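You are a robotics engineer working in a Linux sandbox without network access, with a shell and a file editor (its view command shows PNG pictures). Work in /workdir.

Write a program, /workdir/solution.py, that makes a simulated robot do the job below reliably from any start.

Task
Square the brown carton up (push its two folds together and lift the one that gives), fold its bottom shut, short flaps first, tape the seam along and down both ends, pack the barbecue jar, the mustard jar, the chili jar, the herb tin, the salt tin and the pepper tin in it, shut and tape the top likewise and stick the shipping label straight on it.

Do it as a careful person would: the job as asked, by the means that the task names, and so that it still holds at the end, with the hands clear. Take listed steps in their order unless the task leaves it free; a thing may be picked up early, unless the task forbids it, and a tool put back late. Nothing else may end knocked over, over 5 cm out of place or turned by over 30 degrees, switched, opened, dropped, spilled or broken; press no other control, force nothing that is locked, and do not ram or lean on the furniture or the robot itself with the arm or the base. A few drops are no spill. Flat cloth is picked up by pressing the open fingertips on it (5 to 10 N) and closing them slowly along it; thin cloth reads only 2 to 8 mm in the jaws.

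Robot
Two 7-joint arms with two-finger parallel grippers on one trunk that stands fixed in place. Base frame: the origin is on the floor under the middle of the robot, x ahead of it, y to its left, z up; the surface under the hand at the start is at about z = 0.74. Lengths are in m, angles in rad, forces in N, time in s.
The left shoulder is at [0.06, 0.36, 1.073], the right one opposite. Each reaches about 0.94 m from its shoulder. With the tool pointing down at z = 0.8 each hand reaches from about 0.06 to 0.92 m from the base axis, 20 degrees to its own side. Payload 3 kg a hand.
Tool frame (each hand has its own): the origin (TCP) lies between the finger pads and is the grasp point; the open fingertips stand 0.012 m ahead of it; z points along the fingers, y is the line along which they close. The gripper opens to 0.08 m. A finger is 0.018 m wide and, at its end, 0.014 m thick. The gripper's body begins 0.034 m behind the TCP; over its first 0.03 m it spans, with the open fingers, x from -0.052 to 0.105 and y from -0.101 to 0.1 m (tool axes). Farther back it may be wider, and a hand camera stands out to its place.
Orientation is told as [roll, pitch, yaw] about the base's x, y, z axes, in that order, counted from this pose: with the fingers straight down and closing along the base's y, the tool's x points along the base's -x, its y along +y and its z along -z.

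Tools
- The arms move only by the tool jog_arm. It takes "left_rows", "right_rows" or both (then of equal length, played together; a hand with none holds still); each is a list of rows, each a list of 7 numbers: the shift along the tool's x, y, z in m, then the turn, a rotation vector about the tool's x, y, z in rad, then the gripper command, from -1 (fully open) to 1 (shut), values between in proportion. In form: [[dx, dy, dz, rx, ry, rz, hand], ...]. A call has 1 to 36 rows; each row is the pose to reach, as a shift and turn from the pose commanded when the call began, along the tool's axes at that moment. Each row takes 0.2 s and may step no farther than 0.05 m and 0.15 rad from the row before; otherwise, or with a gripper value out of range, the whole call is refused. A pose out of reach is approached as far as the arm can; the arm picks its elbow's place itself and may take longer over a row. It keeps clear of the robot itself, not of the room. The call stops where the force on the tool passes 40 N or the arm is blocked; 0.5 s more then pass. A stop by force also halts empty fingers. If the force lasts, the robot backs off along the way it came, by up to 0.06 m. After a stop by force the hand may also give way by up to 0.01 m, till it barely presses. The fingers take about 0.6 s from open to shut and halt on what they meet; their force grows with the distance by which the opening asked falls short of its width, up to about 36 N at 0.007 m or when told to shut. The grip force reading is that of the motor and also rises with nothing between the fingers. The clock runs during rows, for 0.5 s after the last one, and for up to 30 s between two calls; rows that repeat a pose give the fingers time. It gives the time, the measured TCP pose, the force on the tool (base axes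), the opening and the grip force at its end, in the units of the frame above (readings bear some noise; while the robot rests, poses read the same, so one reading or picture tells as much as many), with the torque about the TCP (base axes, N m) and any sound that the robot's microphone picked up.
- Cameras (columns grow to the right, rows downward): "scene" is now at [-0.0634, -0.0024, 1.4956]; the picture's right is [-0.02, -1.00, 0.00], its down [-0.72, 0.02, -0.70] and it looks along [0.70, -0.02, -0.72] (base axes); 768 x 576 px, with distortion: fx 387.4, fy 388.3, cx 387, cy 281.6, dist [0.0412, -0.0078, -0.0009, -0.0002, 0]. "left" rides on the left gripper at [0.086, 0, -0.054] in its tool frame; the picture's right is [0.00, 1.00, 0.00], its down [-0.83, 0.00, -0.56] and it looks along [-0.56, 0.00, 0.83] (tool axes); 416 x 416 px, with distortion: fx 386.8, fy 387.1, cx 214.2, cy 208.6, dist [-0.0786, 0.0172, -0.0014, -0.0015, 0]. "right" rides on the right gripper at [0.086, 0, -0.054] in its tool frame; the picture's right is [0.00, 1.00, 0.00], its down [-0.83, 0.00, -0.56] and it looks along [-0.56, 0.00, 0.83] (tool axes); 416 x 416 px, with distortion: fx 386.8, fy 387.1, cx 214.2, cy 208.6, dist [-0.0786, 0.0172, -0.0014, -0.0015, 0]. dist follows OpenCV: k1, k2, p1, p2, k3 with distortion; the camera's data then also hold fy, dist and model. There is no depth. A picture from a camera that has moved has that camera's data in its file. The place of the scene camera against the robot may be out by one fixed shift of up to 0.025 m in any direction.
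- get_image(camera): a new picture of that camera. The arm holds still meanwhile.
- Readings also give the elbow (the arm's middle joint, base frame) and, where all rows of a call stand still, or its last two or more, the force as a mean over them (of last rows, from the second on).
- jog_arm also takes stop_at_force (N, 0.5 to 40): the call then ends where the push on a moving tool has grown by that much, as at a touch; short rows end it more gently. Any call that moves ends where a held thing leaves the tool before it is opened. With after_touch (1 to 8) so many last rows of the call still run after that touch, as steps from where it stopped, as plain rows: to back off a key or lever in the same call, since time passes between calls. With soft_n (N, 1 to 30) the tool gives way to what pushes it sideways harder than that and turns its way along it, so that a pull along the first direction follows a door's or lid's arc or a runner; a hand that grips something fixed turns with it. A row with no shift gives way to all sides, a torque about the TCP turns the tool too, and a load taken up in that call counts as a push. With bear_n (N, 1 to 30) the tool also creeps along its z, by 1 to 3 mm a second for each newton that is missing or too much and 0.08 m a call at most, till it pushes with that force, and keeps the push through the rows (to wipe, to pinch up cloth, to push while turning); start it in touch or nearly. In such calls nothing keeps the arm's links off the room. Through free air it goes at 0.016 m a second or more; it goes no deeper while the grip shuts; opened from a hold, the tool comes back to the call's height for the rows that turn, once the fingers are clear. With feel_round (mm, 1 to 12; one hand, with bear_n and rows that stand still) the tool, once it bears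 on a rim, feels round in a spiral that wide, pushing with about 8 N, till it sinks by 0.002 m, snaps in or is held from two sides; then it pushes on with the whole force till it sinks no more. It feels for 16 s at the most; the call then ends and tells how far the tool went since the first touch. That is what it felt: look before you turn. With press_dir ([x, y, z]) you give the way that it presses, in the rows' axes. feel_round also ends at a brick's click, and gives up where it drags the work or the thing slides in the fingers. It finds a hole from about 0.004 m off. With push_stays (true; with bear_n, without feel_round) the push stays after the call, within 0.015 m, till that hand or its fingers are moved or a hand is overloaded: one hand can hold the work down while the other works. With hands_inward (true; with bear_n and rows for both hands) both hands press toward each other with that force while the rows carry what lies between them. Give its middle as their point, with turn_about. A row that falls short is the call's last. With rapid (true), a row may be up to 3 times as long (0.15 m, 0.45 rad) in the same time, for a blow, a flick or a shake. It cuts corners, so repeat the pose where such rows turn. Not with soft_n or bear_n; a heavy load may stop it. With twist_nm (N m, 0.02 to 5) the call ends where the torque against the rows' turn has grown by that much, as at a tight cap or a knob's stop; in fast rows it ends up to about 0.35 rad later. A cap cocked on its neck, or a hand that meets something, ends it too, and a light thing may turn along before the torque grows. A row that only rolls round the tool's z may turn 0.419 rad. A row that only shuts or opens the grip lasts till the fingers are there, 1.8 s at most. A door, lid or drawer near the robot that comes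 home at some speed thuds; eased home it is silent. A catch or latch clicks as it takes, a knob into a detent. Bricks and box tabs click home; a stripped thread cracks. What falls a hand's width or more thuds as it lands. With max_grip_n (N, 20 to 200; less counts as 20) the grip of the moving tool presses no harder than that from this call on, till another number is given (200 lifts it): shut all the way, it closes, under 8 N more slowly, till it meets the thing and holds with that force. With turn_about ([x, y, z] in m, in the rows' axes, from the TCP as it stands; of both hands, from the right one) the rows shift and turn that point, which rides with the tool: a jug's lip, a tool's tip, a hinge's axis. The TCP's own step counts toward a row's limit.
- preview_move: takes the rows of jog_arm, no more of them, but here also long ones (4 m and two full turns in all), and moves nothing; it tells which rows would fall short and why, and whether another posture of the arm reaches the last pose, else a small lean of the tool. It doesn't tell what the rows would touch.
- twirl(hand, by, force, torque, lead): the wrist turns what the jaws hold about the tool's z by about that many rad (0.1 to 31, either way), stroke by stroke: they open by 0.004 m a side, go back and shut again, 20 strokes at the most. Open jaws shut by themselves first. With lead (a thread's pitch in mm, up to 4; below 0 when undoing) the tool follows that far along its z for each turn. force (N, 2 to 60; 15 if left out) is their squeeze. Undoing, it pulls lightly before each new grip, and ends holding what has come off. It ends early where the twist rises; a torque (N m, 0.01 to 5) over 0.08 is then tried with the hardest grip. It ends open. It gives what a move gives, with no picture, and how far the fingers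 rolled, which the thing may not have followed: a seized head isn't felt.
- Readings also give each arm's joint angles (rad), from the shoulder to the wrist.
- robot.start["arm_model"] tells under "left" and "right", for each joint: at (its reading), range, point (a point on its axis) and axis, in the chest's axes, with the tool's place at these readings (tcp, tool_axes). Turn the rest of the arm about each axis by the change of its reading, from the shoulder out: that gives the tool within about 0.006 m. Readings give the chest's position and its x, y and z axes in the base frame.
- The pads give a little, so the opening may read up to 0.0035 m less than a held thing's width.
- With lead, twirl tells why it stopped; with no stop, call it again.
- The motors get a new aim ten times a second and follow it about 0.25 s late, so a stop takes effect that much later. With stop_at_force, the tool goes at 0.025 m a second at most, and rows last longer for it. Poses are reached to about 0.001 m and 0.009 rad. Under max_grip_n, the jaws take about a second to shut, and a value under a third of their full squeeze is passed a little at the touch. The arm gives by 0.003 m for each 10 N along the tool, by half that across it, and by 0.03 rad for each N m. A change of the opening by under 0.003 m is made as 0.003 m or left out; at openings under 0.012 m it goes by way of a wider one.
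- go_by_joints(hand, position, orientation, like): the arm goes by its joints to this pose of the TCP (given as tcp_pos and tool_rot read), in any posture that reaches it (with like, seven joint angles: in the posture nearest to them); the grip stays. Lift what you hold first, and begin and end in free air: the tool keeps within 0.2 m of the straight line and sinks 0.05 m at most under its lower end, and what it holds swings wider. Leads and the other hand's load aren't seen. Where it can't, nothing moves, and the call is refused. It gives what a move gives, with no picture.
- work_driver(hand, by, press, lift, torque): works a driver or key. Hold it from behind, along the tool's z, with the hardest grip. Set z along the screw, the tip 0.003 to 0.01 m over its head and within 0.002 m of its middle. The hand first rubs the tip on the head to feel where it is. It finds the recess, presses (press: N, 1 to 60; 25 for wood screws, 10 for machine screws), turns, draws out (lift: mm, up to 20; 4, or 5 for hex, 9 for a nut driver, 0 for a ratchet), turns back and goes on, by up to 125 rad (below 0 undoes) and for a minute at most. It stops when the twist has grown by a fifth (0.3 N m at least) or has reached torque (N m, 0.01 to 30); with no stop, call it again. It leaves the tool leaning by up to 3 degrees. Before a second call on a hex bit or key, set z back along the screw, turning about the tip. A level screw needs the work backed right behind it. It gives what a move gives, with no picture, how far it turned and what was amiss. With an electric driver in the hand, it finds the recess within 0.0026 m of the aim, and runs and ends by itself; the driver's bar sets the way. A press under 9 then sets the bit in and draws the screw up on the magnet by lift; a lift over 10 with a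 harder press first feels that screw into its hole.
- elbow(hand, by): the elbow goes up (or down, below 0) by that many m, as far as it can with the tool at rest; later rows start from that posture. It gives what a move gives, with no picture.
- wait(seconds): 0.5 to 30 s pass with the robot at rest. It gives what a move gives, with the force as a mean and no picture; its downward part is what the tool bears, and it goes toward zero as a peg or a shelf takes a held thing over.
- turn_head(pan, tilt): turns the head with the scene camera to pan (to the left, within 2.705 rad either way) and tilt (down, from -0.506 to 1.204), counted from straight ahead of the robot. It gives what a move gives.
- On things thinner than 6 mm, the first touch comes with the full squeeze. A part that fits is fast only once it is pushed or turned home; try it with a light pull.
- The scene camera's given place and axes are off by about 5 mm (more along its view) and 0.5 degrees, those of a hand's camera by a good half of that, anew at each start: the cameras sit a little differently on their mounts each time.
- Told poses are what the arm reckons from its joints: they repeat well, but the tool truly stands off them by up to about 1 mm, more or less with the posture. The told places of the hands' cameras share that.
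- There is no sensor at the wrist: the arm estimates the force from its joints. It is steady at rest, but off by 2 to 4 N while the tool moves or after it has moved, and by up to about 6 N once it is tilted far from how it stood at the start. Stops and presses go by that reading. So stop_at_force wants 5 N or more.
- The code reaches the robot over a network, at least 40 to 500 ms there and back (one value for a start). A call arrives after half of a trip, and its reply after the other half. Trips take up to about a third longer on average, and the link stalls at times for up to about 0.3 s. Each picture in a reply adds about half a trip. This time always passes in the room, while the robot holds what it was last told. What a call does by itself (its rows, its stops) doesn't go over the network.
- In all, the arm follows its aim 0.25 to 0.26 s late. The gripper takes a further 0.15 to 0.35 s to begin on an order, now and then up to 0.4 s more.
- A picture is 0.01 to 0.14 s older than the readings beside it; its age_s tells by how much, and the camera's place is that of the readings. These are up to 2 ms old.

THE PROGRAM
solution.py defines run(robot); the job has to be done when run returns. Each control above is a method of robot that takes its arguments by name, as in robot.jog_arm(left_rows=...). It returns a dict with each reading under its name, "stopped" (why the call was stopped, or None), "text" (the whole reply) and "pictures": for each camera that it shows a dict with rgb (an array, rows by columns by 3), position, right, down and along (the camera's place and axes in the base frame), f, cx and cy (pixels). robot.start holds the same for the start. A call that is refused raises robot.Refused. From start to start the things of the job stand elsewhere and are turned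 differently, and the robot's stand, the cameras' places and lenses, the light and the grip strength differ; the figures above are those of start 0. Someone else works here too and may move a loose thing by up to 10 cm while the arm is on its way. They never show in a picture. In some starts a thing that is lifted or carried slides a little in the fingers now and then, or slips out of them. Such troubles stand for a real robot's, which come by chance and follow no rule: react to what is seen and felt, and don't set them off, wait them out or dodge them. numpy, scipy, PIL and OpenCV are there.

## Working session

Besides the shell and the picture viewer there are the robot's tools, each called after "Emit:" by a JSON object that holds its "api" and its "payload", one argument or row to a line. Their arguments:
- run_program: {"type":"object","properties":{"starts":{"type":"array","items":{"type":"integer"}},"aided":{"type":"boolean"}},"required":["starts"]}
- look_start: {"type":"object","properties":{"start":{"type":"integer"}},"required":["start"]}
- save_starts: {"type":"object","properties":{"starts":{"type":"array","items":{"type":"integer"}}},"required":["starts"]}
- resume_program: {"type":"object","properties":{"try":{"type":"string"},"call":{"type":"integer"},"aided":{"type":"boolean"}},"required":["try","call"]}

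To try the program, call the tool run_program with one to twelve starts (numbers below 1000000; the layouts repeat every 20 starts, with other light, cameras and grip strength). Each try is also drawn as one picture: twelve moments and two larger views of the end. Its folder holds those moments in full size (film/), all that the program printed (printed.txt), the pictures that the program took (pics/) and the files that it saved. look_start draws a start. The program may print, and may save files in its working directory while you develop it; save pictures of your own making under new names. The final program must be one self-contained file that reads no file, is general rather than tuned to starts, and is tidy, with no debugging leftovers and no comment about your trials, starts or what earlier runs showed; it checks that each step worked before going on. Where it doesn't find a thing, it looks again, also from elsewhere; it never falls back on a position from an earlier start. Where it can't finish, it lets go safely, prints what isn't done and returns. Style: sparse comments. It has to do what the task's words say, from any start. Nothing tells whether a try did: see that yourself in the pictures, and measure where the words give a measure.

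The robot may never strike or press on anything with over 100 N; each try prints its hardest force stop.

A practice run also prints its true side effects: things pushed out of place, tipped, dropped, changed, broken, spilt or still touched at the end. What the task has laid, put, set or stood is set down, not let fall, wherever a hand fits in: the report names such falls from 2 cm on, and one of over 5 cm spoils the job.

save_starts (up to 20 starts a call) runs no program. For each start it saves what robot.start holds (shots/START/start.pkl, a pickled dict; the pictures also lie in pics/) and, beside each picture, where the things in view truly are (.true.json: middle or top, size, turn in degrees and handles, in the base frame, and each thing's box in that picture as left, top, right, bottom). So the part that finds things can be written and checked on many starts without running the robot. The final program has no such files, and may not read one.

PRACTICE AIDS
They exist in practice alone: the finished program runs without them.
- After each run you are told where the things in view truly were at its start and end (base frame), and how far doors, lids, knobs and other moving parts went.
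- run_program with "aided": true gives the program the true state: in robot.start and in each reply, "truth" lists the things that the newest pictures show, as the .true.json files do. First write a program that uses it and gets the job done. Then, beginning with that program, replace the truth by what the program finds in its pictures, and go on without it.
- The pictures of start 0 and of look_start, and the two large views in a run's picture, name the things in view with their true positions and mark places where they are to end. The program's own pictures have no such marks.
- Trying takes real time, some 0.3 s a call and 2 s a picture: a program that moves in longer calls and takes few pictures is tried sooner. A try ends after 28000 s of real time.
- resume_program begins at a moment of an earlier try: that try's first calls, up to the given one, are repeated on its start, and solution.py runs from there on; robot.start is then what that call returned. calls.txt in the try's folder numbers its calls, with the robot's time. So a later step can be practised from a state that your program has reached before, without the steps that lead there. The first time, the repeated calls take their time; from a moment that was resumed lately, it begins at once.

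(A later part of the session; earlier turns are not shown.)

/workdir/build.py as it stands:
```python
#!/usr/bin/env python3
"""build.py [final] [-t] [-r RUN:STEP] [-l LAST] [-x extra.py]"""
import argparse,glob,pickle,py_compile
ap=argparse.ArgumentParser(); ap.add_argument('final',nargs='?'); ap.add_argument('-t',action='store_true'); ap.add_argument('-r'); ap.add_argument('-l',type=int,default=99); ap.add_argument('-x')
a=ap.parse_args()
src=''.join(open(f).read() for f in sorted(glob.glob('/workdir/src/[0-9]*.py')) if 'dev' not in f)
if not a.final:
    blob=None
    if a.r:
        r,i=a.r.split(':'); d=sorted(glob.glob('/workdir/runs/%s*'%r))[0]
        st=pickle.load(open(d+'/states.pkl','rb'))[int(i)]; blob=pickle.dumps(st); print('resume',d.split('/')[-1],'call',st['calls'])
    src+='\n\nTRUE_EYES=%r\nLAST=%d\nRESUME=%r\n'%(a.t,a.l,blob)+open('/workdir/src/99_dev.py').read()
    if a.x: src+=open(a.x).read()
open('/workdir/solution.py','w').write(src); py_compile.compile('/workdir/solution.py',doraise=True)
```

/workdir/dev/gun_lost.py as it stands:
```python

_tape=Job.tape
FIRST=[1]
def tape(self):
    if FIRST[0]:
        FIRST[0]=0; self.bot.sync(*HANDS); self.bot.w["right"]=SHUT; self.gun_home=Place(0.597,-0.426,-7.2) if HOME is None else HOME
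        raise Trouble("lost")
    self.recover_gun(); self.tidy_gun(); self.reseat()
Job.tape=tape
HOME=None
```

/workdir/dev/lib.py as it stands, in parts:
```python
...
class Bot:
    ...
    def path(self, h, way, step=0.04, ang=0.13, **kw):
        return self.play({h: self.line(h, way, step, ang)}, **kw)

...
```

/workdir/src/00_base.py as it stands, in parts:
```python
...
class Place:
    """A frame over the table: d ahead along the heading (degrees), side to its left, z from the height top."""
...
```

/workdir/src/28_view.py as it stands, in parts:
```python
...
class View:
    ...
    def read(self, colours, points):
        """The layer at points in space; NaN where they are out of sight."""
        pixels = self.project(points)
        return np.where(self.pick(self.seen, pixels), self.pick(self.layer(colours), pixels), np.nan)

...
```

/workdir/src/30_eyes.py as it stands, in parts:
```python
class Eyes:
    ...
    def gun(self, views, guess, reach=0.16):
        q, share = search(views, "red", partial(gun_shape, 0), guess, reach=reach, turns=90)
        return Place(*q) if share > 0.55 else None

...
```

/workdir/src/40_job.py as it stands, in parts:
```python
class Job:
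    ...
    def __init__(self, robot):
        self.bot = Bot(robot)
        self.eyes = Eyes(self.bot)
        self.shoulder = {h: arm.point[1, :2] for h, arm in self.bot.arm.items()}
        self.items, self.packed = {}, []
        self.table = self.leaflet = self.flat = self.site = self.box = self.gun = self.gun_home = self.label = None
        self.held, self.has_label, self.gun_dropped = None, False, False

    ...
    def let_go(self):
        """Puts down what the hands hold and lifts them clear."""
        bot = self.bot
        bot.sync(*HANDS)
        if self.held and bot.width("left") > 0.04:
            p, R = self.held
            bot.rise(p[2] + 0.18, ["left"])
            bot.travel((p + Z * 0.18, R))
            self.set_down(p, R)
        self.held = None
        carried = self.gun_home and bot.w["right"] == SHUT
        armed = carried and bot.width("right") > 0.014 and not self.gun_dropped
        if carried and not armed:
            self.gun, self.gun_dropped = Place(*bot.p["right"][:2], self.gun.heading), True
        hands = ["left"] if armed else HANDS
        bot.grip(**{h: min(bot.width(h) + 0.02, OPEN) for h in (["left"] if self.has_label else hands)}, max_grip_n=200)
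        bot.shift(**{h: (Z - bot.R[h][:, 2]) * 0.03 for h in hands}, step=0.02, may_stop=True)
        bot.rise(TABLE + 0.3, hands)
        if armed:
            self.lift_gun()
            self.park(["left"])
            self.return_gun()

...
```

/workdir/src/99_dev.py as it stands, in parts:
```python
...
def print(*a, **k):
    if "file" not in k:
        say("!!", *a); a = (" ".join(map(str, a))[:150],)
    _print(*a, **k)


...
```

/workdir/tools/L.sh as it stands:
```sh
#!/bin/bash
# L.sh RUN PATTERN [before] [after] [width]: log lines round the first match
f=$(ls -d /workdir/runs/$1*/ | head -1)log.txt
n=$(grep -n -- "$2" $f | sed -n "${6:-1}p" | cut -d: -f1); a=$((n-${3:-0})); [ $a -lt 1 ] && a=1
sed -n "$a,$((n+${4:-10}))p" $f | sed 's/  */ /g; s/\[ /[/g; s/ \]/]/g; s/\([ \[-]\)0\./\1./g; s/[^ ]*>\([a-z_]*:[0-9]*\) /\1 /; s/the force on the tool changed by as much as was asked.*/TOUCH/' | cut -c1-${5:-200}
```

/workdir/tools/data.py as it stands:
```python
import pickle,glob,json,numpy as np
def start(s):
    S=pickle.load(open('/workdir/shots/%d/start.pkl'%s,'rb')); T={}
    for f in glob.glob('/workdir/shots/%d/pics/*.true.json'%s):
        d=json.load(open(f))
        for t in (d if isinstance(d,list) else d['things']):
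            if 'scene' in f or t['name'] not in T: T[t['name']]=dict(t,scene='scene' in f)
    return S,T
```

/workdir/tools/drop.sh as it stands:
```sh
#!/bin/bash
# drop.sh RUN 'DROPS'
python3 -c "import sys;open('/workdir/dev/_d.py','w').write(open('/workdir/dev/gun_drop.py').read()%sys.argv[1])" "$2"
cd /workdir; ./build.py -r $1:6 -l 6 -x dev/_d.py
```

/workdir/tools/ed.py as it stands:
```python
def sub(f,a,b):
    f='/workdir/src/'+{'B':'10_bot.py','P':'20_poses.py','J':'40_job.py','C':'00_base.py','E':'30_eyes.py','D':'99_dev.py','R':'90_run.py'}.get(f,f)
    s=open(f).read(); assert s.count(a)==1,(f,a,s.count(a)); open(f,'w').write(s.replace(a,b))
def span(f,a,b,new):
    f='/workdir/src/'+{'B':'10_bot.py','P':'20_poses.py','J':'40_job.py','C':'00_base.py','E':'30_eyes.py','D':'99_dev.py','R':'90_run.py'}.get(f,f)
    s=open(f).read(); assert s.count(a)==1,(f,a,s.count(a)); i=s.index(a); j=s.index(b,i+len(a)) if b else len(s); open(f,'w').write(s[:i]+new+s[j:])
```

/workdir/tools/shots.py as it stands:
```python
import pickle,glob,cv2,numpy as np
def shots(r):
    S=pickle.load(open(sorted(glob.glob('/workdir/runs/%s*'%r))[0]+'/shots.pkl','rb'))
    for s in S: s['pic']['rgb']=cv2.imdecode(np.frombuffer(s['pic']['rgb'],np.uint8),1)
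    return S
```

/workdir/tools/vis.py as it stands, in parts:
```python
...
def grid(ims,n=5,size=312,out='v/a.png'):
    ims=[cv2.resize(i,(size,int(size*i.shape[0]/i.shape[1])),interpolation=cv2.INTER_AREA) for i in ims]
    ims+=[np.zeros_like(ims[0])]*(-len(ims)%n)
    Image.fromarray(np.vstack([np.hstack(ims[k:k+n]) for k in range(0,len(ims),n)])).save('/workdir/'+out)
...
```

```bash
cd /workdir && grep -E "#####|see dropped|!!|tip_gun|blocked|leant" runs/082_start41/log.txt | cut -c1-200 | head -50
```

```text
##### drop stand (0.72, -0.32, 0)
!! drop: a move fell short (stopped in row 4 (right hand): the held thing left the tool; the commanded pose is now the measured one)
   see dropped_gun  [  0.595  -0.403 -10.147] L0.96 S0.56 0.54 err 1 mm 0.9 deg  0 | {'centre': [0.633, -0.391, 0.769], 'yaw': -11.0, 'tilt': 0, 'call': 227}
##### result True ([0.633, -0.416, 0.769], -7.0, 0) box [0.544, -0.043, 0.921]
##### drop far 0.55
!! drop: injected
   see dropped_gun  NONE L0.45 S0.26 0.17   None | {'centre': [0.741, -0.132, 0.83], 'yaw': -39.0, 'tilt': 114, 'call': 306}
   see dropped_gun  NONE L0.82 S0.68 0.47   None | {'centre': [0.741, -0.132, 0.83], 'yaw': -39.0, 'tilt': 114, 'call': 306}
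   see dropped_gun  NONE L0.50 S0.64 0.40   None | {'centre': [0.741, -0.132, 0.83], 'yaw': -39.0, 'tilt': 114, 'call': 306}
   see dropped_gun  NONE L0.47 S0.22 0.16   None | {'centre': [0.741, -0.132, 0.83], 'yaw': -39.0, 'tilt': 114, 'call': 306}
   see dropped_gun  NONE L0.86 S0.63 0.48   None | {'centre': [0.741, -0.132, 0.83], 'yaw': -39.0, 'tilt': 114, 'call': 306}
   see dropped_gun  NONE L0.50 S0.59 0.39   None | {'centre': [0.741, -0.132, 0.83], 'yaw': -39.0, 'tilt': 114, 'call': 306}
   see dropped_gun  NONE L0.47 S0.26 0.16   None | {'centre': [0.741, -0.132, 0.83], 'yaw': -39.0, 'tilt': 114, 'call': 306}
   see dropped_gun  NONE L0.86 S0.66 0.45   None | {'centre': [0.741, -0.132, 0.83], 'yaw': -39.0, 'tilt': 114, 'call': 306}
   see dropped_gun  NONE L0.50 S0.59 0.38   None | {'centre': [0.741, -0.132, 0.83], 'yaw': -39.0, 'tilt': 114, 'call': 306}
   see dropped_gun  NONE L0.44 S0.24 0.16   None | {'centre': [0.741, -0.132, 0.83], 'yaw': -39.0, 'tilt': 114, 'call': 306}
   see dropped_gun  NONE L0.85 S0.66 0.48   None | {'centre': [0.741, -0.132, 0.83], 'yaw': -39.0, 'tilt': 114, 'call': 306}
   see dropped_gun  NONE L0.50 S0.64 0.46   None | {'centre': [0.741, -0.132, 0.83], 'yaw': -39.0, 'tilt': 114, 'call': 306}
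!! tidy: can't find the tape gun
   see dropped_gun  NONE L0.47 S0.27 0.24   None | {'centre': [0.741, -0.132, 0.83], 'yaw': -39.0, 'tilt': 114, 'call': 361}
   see dropped_gun  NONE L0.86 S0.66 0.48   None | {'centre': [0.741, -0.132, 0.83], 'yaw': -39.0, 'tilt': 114, 'call': 361}
   see dropped_gun  NONE L0.50 S0.59 0.40   None | {'centre': [0.741, -0.132, 0.83], 'yaw': -39.0, 'tilt': 114, 'call': 361}
   see dropped_gun  NONE L0.49 S0.29 0.34   None | {'centre': [0.741, -0.132, 0.83], 'yaw': -39.0, 'tilt': 114, 'call': 361}
   see dropped_gun  NONE L0.85 S0.66 0.47   None | {'centre': [0.741, -0.132, 0.83], 'yaw': -39.0, 'tilt': 114, 'call': 361}
   see dropped_gun  NONE L0.50 S0.59 0.35   None | {'centre': [0.741, -0.132, 0.83], 'yaw': -39.0, 'tilt': 114, 'call': 361}
   see dropped_gun  NONE L0.49 S0.29 0.21   None | {'centre': [0.741, -0.132, 0.83], 'yaw': -39.0, 'tilt': 114, 'call': 361}
   see dropped_gun  NONE L0.86 S0.66 0.46   None | {'centre': [0.741, -0.132, 0.83], 'yaw': -39.0, 'tilt': 114, 'call': 361}
   see dropped_gun  NONE L0.49 S0.59 0.46   None | {'centre': [0.741, -0.132, 0.83], 'yaw': -39.0, 'tilt': 114, 'call': 361}
   see dropped_gun  NONE L0.47 S0.26 0.16   None | {'centre': [0.741, -0.132, 0.83], 'yaw': -39.0, 'tilt': 114, 'call': 361}
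   see dropped_gun  NONE L0.87 S0.68 0.47   None | {'centre': [0.741, -0.132, 0.83], 'yaw': -39.0, 'tilt': 114, 'call': 361}
   see dropped_gun  NONE L0.50 S0.59 0.46   None | {'centre': [0.741, -0.132, 0.83], 'yaw': -39.0, 'tilt': 114, 'call': 361}
!! tidy: can't find the tape gun
   see dropped_gun  NONE L0.48 S0.32 0.26   None | {'centre': [0.741, -0.132, 0.83], 'yaw': -39.0, 'tilt': 114, 'call': 416}
   see dropped_gun  NONE L0.90 S0.68 0.48   None | {'centre': [0.741, -0.132, 0.83], 'yaw': -39.0, 'tilt': 114, 'call': 416}
   see dropped_gun  NONE L0.50 S0.59 0.43   None | {'centre': [0.741, -0.132, 0.83], 'yaw': -39.0, 'tilt': 114, 'call': 416}
   see dropped_gun  NONE L0.47 S0.29 0.16   None | {'centre': [0.741, -0.132, 0.83], 'yaw': -39.0, 'tilt': 114, 'call': 416}
   see dropped_gun  NONE L0.86 S0.66 0.47   None | {'centre': [0.741, -0.132, 0.83], 'yaw': -39.0, 'tilt': 114, 'call': 416}
   see dropped_gun  NONE L0.49 S0.59 0.38   None | {'centre': [0.741, -0.132, 0.83], 'yaw': -39.0, 'tilt': 114, 'call': 416}
   see dropped_gun  NONE L0.48 S0.24 0.14   None | {'centre': [0.741, -0.132, 0.83], 'yaw': -39.0, 'tilt': 114, 'call': 416}
   see dropped_gun  NONE L0.85 S0.68 0.48   None | {'centre': [0.741, -0.132, 0.83], 'yaw': -39.0, 'tilt': 114, 'call': 416}
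   see dropped_gun  NONE L0.50 S0.59 0.40   None | {'centre': [0.741, -0.132, 0.83], 'yaw': -39.0, 'tilt': 114, 'call': 416}
   see dropped_gun  NONE L0.48 S0.29 0.24   None | {'centre': [0.741, -0.132, 0.83], 'yaw': -39.0, 'tilt': 114, 'call': 416}
   see dropped_gun  NONE L0.89 S0.66 0.47   None | {'centre': [0.741, -0.132, 0.83], 'yaw': -39.0, 'tilt': 114, 'call': 416}
   see dropped_gun  NONE L0.50 S0.59 0.38   None | {'centre': [0.741, -0.132, 0.83], 'yaw': -39.0, 'tilt': 114, 'call': 416}
!! tidy: can't find the tape gun
   see dropped_gun  NONE L0.50 S0.24 0.24   None | {'centre': [0.741, -0.132, 0.83], 'yaw': -39.0, 'tilt': 114, 'call': 471}
   see dropped_gun  NONE L0.84 S0.63 0.48   None | {'centre': [0.741, -0.132, 0.83], 'yaw': -39.0, 'tilt': 114, 'call': 471}
   see dropped_gun  NONE L0.50 S0.64 0.36   None | {'centre': [0.741, -0.132, 0.83], 'yaw': -39.0, 'tilt': 114, 'call': 471}
   see dropped_gun  NONE L0.47 S0.26 0.14   None | {'centre': [0.741, -0.132, 0.83], 'yaw': -39.0, 'tilt': 114, 'call': 471}
   see dropped_gun  NONE L0.85 S0.68 0.50   None | {'centre': [0.741, -0.132, 0.83], 'yaw': -39.0, 'tilt': 114, 'call': 471}
```

```bash
cd /workdir && tools/L.sh 082_start41 '!! drop' 5 0 170 1; python3 - <<'E'
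import sys; sys.path.insert(0,'tools')
from vis import *
S=shots('082_start41')
G=[s for s in S if s.get('what')=='dropped_gun'][1:4]
ims=[np.array(s['pic']['rgb']) if s['cam']!='scene' else cv2.resize(np.array(s['pic']['rgb'])[100:330,300:530],(416,416),interpolation=cv2.INTER_CUBIC) for s in G]
grid(ims,3,400); print([s['call'] for s in G])
E
```

```text
 see gun [.601 -.397 -6.619] S0.99 .99 err 1 mm .4 deg 
 207 436.1 grip_gun:1434 | r [.6 -.396 .815] F[0 -1 1] w0.0600 q[-.2 .4 .1 2.4 -.3 .1 .3]
 208 438.8 grip_gun:1435 | r [.6 -.395 .769] F[0 0 0] w0.0600 q[-.1 .5 -. 2.4 -.3 -. .3]
 209 441.1 grip_gun:1436 | r [.6 -.395 .769] F[-1 0 1] w0.0219 q[-.1 .5 -. 2.4 -.3 -. .3]
 210 442.6 take_gun:1461 | r [.601 -.396 .875] F[-1 0 2] w0.0000 q[-.3 .3 .2 2.4 -.3 .2 .3] >> stopped in row 4 (right hand): the held thing left the tool; the commanded 
!! drop: a move fell short (stopped in row 4 (right hand): the held thing left the tool; the commanded pose is now the measured one)
[313, 315, 319]
```

View /workdir/v/a.png

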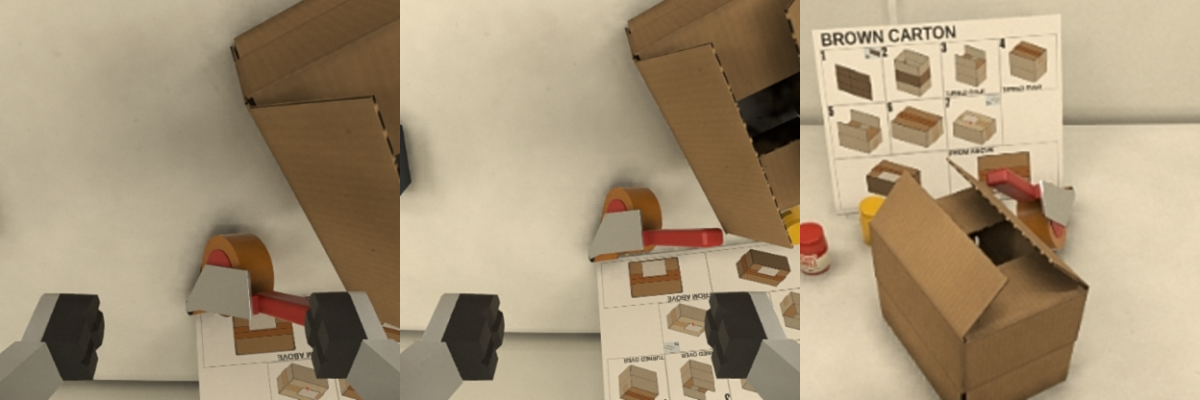

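```bash
cd /workdir && tools/drop.sh 075_start41 '[("stand",(0.72,-0.32,0)),("stand",(0.7,-0.27,20)),("far",0.9),("near",0.3)]'
```

```text
resume 075_start41 call 184
```

Emit:
{"api": "resume_program", "payload": {
  "try": "076_start41",
  "call": 184,
  "aided": true
}}

```text
start 41: the program ran to its end; ended at 700 s after 193 calls; force stops 0; side effects: none; picture: runs/083_start41/film.png
truly, at the start (base frame, m): brown carton middle [0.57, 0.038, 0.742], turned -84.0 degrees; barbecue jar middle [0.436, 0.185, 0.777], turned 87.0 degrees; brown carton inside top [0.525, 0.034, 0.828], turned -84.0 degrees; mustard jar middle [0.772, 0.131, 0.777], turned 60.0 degrees; chili jar middle [0.611, 0.214, 0.777], turned -107.0 degrees; herb tin middle [0.473, 0.407, 0.769], turned 137.0 degrees; salt tin middle [0.515, 0.24, 0.769], turned 163.0 degrees; pepper tin middle [0.654, 0.359, 0.769], turned 146.0 degrees; shipping label middle [0.626, -0.569, 0.815], turned -99.0 degrees; brown carton back bottom flap middle [0.493, -0.14, 0.752], turned to 0.0 degrees (shut 90.0, open 0.0); brown carton right bottom flap middle [0.5, -0.174, 0.745], turned to -0.0 degrees (shut 90.0, open 0.0); brown carton back wall middle [0.586, -0.131, 0.752], turned to 178.0 degrees (shut 90.0, open 0.0); brown carton back top flap middle [0.679, -0.122, 0.752], turned to 0.0 degrees (shut 90.0, open 0.0); brown carton front bottom flap middle [0.476, 0.029, 0.742], turned to 0.0 degrees (shut 90.0, open 0.0); brown carton left bottom flap middle [0.477, 0.065, 0.749], turned to 0.0 degrees (shut 90.0, open 0.0); brown carton left wall middle [0.566, 0.073, 0.749], turned to 2.0 degrees (shut 90.0, open 0.0)
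truly, at the end (base frame, m): brown carton middle [0.5, 0.032, 0.876], turned -149.0 degrees; barbecue jar middle [0.552, 0.348, 0.777], turned 91.0 degrees; mustard jar middle [0.772, 0.131, 0.777], turned 60.0 degrees; chili jar middle [0.704, 0.229, 0.777], turned -103.0 degrees; herb tin middle [0.473, 0.407, 0.769], turned 137.0 degrees; salt tin middle [0.464, 0.289, 0.769], turned 167.0 degrees; pepper tin middle [0.654, 0.359, 0.769], turned 146.0 degrees; shipping label middle [0.626, -0.569, 0.815], turned -99.0 degrees
truly, parts that move: brown carton back bottom flap turns from 90 (shut) to 0 (open) degrees: 0 at the start, 0 to 42.4 on the way, 42.4 at the end; brown carton right bottom flap turns from 90 (shut) to 0 (open) degrees: -0 at the start, -0 to 88.6 on the way, 88.6 at the end; brown carton back wall turns from 90 (shut) to 0 (open) degrees: 178 at the start, 92 to 178 on the way, 92 at the end; brown carton back top flap turns from 90 (shut) to 0 (open) degrees: 0 at the start, 0 to 1.5 on the way, 1.5 at the end; brown carton front bottom flap turns from 90 (shut) to 0 (open) degrees: 0 at the start, 0 to 43.3 on the way, 43.3 at the end; brown carton left bottom flap turns from 90 (shut) to 0 (open) degrees: 0 at the start, 0 to 88.6 on the way, 88.6 at the end; brown carton left wall turns from 90 (shut) to 0 (open) degrees: 2 at the start, 2 to 88 on the way, 88 at the end; brown carton right wall turns from 90 (shut) to 0 (open) degrees: 88 at the start, 88 to 88 on the way, 88 at the end
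drop: injected
let go: missed the tape gun
tidy: can't find the tape gun
tidy: can't find the tape gun
tidy: can't find the tape gun
tidy: can't find the tape gun
FAILED in tape the bottom Trouble('stop')
```

```bash
cd /workdir && grep -E "#####|see dropped|!!|tip_gun|blocked|leant" runs/083_start41/log.txt | cut -c1-200 | head -30
```

```text
##### drop stand (0.72, -0.32, 0)
!! drop: injected
!! let go: missed the tape gun
!! tidy: can't find the tape gun
!! tidy: can't find the tape gun
!! tidy: can't find the tape gun
!! tidy: can't find the tape gun
##### result False ([0.716, -0.437, 0.786], -23.0, 90) box [0.544, -0.043, 0.921]
!! FAILED in tape the bottom Trouble('stop')
```

```bash
cd /workdir && tools/L.sh 083_start41 '!! drop' 8 1 130 1; python3 - <<'E'
import sys; sys.path.insert(0,'tools')
from ed import *
sub('J','''            self.gun, self.gun_dropped = Place(*bot.p["right"][:2], self.gun.heading), True
''','''            self.gun = Place(*bot.p["right"][:2], self.gun.heading)
        self.gun_dropped = self.gun_home and not armed
''')
s=open('src/40_job.py').read().replace('gun_dropped','gun_astray'); open('src/40_job.py','w').write(s)
E
```

```text
 213 452.2 tried:942 | r [.609 -.326 .894] F[1 1 -5] w0.0219 q[-.5 .5 .2 2.1 1.4 1.4 -.4]
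 214 454.1 tried:942 | r [.609 -.326 .894] F[0 0 -3] w0.0601 q[-.5 .5 .2 2.1 1.4 1.4 -.4]
 215 456.0 tried:942 | l [.299 .5 1.129] F[0 1 1] w0.0795 q[-.8 -.9 .2 2.7 .2 1.4 -.7] | r [.609 -.326 .894] F[0 0 -3] w0.0601 q[-
 216 457.3 tried:942 | r [.609 -.396 .894] F[0 2 -2] w0.0601 q[-.5 .6 .1 2. 1.2 1.5 -.4]
 217 458.8 tried:942 | r [.609 -.396 .993] F[1 1 -4] w0.0601 q[-.6 .4 .1 2.1 1.3 1.6 -.2]
 218 460.5 tried:942 | r [.609 -.395 .993] F[1 2 -5] w0.0503 q[-.6 .4 .1 2.1 1.3 1.6 -.2]
 219 463.4 tried:942 | l [.299 .5 1.129] F[-1 -2 1] w0.0795 q[-.8 -.9 .2 2.7 .2 1.4 -.7] | r [.609 -.395 .994] F[1 2 -4] w0.0503 q
 220 465.7 tried:942 | r [.609 -.395 .993] F[2 2 -1] w0.0335 q[-.6 .4 .1 2.1 1.3 1.6 -.2]
!! drop: injected
 221 467.0 let_go:971 | l [.299 .5 1.129] F[-1 -2 1] w0.0795 q[-.8 -.9 .2 2.7 .2 1.4 -.7]
```

```bash
cd /workdir && tools/L.sh 083_start41 '!! let go' 1 5 130 1; sed -i 's/self.bot.w\["right"\]=SHUT; //' dev/gun_lost.py;  ./build.py -r 075_start41:6 -l 6 -x dev/gun_lost.py
```

```text
 234 491.5 grip_gun:1436 | r [.602 -.397 .785] F[-1 1 1] w0.0000 q[-.3 .5 .2 2.2 -.2 .4 .2]
!! let go: missed the tape gun
 235 493.4 seek:988 | r [.601 -.396 .96] F[0 -2 0] w0.0000 q[-.3 .1 .3 2.2 -.1 .8 .1]
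 236 495.0 seek:988 | r [.581 -.393 .991] F[0 -1 1] w0.0605 q[-.3 . .3 2.3 -. .8 .1]
 237 496.1 seek:988 | r [.582 -.393 .99] F[1 0 1] w0.0605 q[-.3 . .3 2.3 -. .9 .1]
 see gun NONE L0.57 S0.23 .23 
 239 498.3 seek:993 | r [.582 -.393 1.11] F[1 1 0] w0.0605 q[-.3 -.1 .2 2.1 . 1.2 .]
resume 075_start41 call 184
```

Emit:
{"api": "resume_program", "payload": {
  "try": "083_start41",
  "call": 237,
  "aided": true
}}

```text
start 41: the program ran to its end; ended at 585 s after 56 calls; force stops 0; side effects: none; picture: runs/084_start41/film.png
truly, at the start (base frame, m): brown carton middle [0.57, 0.038, 0.742], turned -84.0 degrees; barbecue jar middle [0.436, 0.185, 0.777], turned 87.0 degrees; brown carton inside top [0.525, 0.034, 0.828], turned -84.0 degrees; mustard jar middle [0.772, 0.131, 0.777], turned 60.0 degrees; chili jar middle [0.611, 0.214, 0.777], turned -107.0 degrees; herb tin middle [0.473, 0.407, 0.769], turned 137.0 degrees; salt tin middle [0.515, 0.24, 0.769], turned 163.0 degrees; pepper tin middle [0.654, 0.359, 0.769], turned 146.0 degrees; shipping label middle [0.626, -0.569, 0.815], turned -99.0 degrees; brown carton back bottom flap middle [0.493, -0.14, 0.752], turned to 0.0 degrees (shut 90.0, open 0.0); brown carton right bottom flap middle [0.5, -0.174, 0.745], turned to -0.0 degrees (shut 90.0, open 0.0); brown carton back wall middle [0.586, -0.131, 0.752], turned to 178.0 degrees (shut 90.0, open 0.0); brown carton back top flap middle [0.679, -0.122, 0.752], turned to 0.0 degrees (shut 90.0, open 0.0); brown carton front bottom flap middle [0.476, 0.029, 0.742], turned to 0.0 degrees (shut 90.0, open 0.0); brown carton left bottom flap middle [0.477, 0.065, 0.749], turned to 0.0 degrees (shut 90.0, open 0.0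); brown carton left wall middle [0.566, 0.073, 0.749], turned to 2.0 degrees (shut 90.0, open 0.0)
truly, at the end (base frame, m): brown carton middle [0.5, 0.032, 0.876], turned -149.0 degrees; barbecue jar middle [0.552, 0.348, 0.777], turned 91.0 degrees; mustard jar middle [0.772, 0.131, 0.777], turned 60.0 degrees; chili jar middle [0.704, 0.229, 0.777], turned -103.0 degrees; herb tin middle [0.473, 0.407, 0.769], turned 137.0 degrees; salt tin middle [0.464, 0.289, 0.769], turned 167.0 degrees; pepper tin middle [0.654, 0.359, 0.769], turned 146.0 degrees; shipping label middle [0.626, -0.569, 0.815], turned -99.0 degrees; red tape gun middle [0.636, -0.413, 0.769], turned -7.0 degrees; label feeder middle [0.651, -0.573, 0.777], turned -99.0 degrees; brown carton back wall middle [0.584, -0.12, 0.876], turned to 92.0 degrees (shut 90.0, open 0.0); brown carton back bottom flap middle [0.569, -0.095, 0.959], turned to 42.4 degrees (shut 90.0, open 0.0); brown carton right bottom flap middle [0.475, -0.085, 0.924], turned to 88.6 degrees (shut 90.0, open 0.0); brown carton right wall middle [0.437, -0.106, 0.876], turned to 88.0 degrees (shut 90.0, open 0.0); brown carton back top flap middle [0.583, -0.119, 0.783], turned to 1.5 degrees (shut 90.0, open 0.0); brown carton right top flap middle [0.437, -0.106, 0.787], turned to 0.0 degrees (shut 90.0, open 0.0)
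truly, parts that move: brown carton back bottom flap turns from 90 (shut) to 0 (open) degrees: 0 at the start, 0 to 42.4 on the way, 42.4 at the end; brown carton right bottom flap turns from 90 (shut) to 0 (open) degrees: -0 at the start, -0 to 88.6 on the way, 88.6 at the end; brown carton back wall turns from 90 (shut) to 0 (open) degrees: 178 at the start, 92 to 178 on the way, 92 at the end; brown carton back top flap turns from 90 (shut) to 0 (open) degrees: 0 at the start, 0 to 1.5 on the way, 1.5 at the end; brown carton front bottom flap turns from 90 (shut) to 0 (open) degrees: 0 at the start, 0 to 43.3 on the way, 43.3 at the end; brown carton left bottom flap turns from 90 (shut) to 0 (open) degrees: 0 at the start, 0 to 88.6 on the way, 88.6 at the end; brown carton left wall turns from 90 (shut) to 0 (open) degrees: 2 at the start, 2 to 88 on the way, 88 at the end; brown carton right wall turns from 90 (shut) to 0 (open) degrees: 88 at the start, 88 to 88 on the way, 88 at the end
tape the bottom: lost
END tape the bottom
```

```bash
cd /workdir && grep -E "#####|see dropped|!!|tip_gun|blocked|leant|see gun" runs/084_start41/log.txt | cut -c1-200 | head -20
```

```text
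!! tape the bottom: lost
   see dropped_gun  [  0.548  -0.368 -11.198] L1.00 S0.66 0.37 err 1 mm -0.2 deg  90 | {'centre': [0.58, -0.372, 0.786], 'yaw': -11.0, 'tilt': 90, 'call': 199}
   see dropped_gun  [  0.549  -0.368 -11.1  ] L0.96 S0.49 0.25 err 2 mm -0.1 deg  90 | {'centre': [0.58, -0.372, 0.786], 'yaw': -11.0, 'tilt': 90, 'call': 202}
 203 524.6 ver_gun:1567>tip_gun:1530>touch_gun:1516 | r [ 0.616 -0.36  1.041] F[ 0 -2 1] w0.0101 q[-0.5 0.1 0.5 2.1 -0.  1.  0. ]
 204 525.7 ver_gun:1567>tip_gun:1530>touch_gun:1516 | r [ 0.616 -0.361 1.04 ] F[0 0 1] w0.0101 q[-0.5 0.1 0.5 2.1 -0.  1.  0. ]
 205 527.7 ver_gun:1567>tip_gun:1530>touch_gun:1517 | r [ 0.617 -0.361 0.876] F[ 0 -1 1] w0.0101 q[-0.4 0.4 0.4 2.2 -0.2 0.6 0.2]
 206 529.6 ver_gun:1567>tip_gun:1530>touch_gun:1518 | r [ 0.617 -0.361 0.866] F[0 0 1] w0.0101 q[-0.4 0.4 0.4 2.2 -0.3 0.6 0.2]  >> stopped in row 5 (right hand): the force on the tool changed by as m
 207 531.3 ver_gun:1567>tip_gun:1530>touch_gun:1519 | r [ 0.617 -0.361 0.866] F[-1 0 7] w0.0101 q[-0.4 0.4 0.4 2.2 -0.3 0.6 0.2]
 208 534.4 >tape:1882>recover_gun:1567>tip_gun:1531 | r [ 0.631 -0.285 0.838] F[ 0 -1 1] w0.0101 q[-0.3 0.5 0.4 2.1 -0.3 0.6 0.4]
   see dropped_gun  [ 0.544 -0.379 -5.89 ] L0.93 S0.61 0.54 err 2 mm 0.1 deg  0 | {'centre': [0.581, -0.364, 0.769], 'yaw': -6.0, 'tilt': 0, 'call': 212}
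   see gun  [ 0.544 -0.379 -5.82 ] S1.00 1.00 err 1 mm 0.2 deg 
   see gun  [ 0.544 -0.379 -5.817] S0.98 0.98 err 2 mm 0.2 deg 
   see gun  [ 0.6   -0.427 -6.692] S0.99 0.99 err 1 mm 0.3 deg 
!! END tape the bottom
```

```bash
cd /workdir && cp -r src old/src_085 && ./build.py
```

```text
(no output)
```

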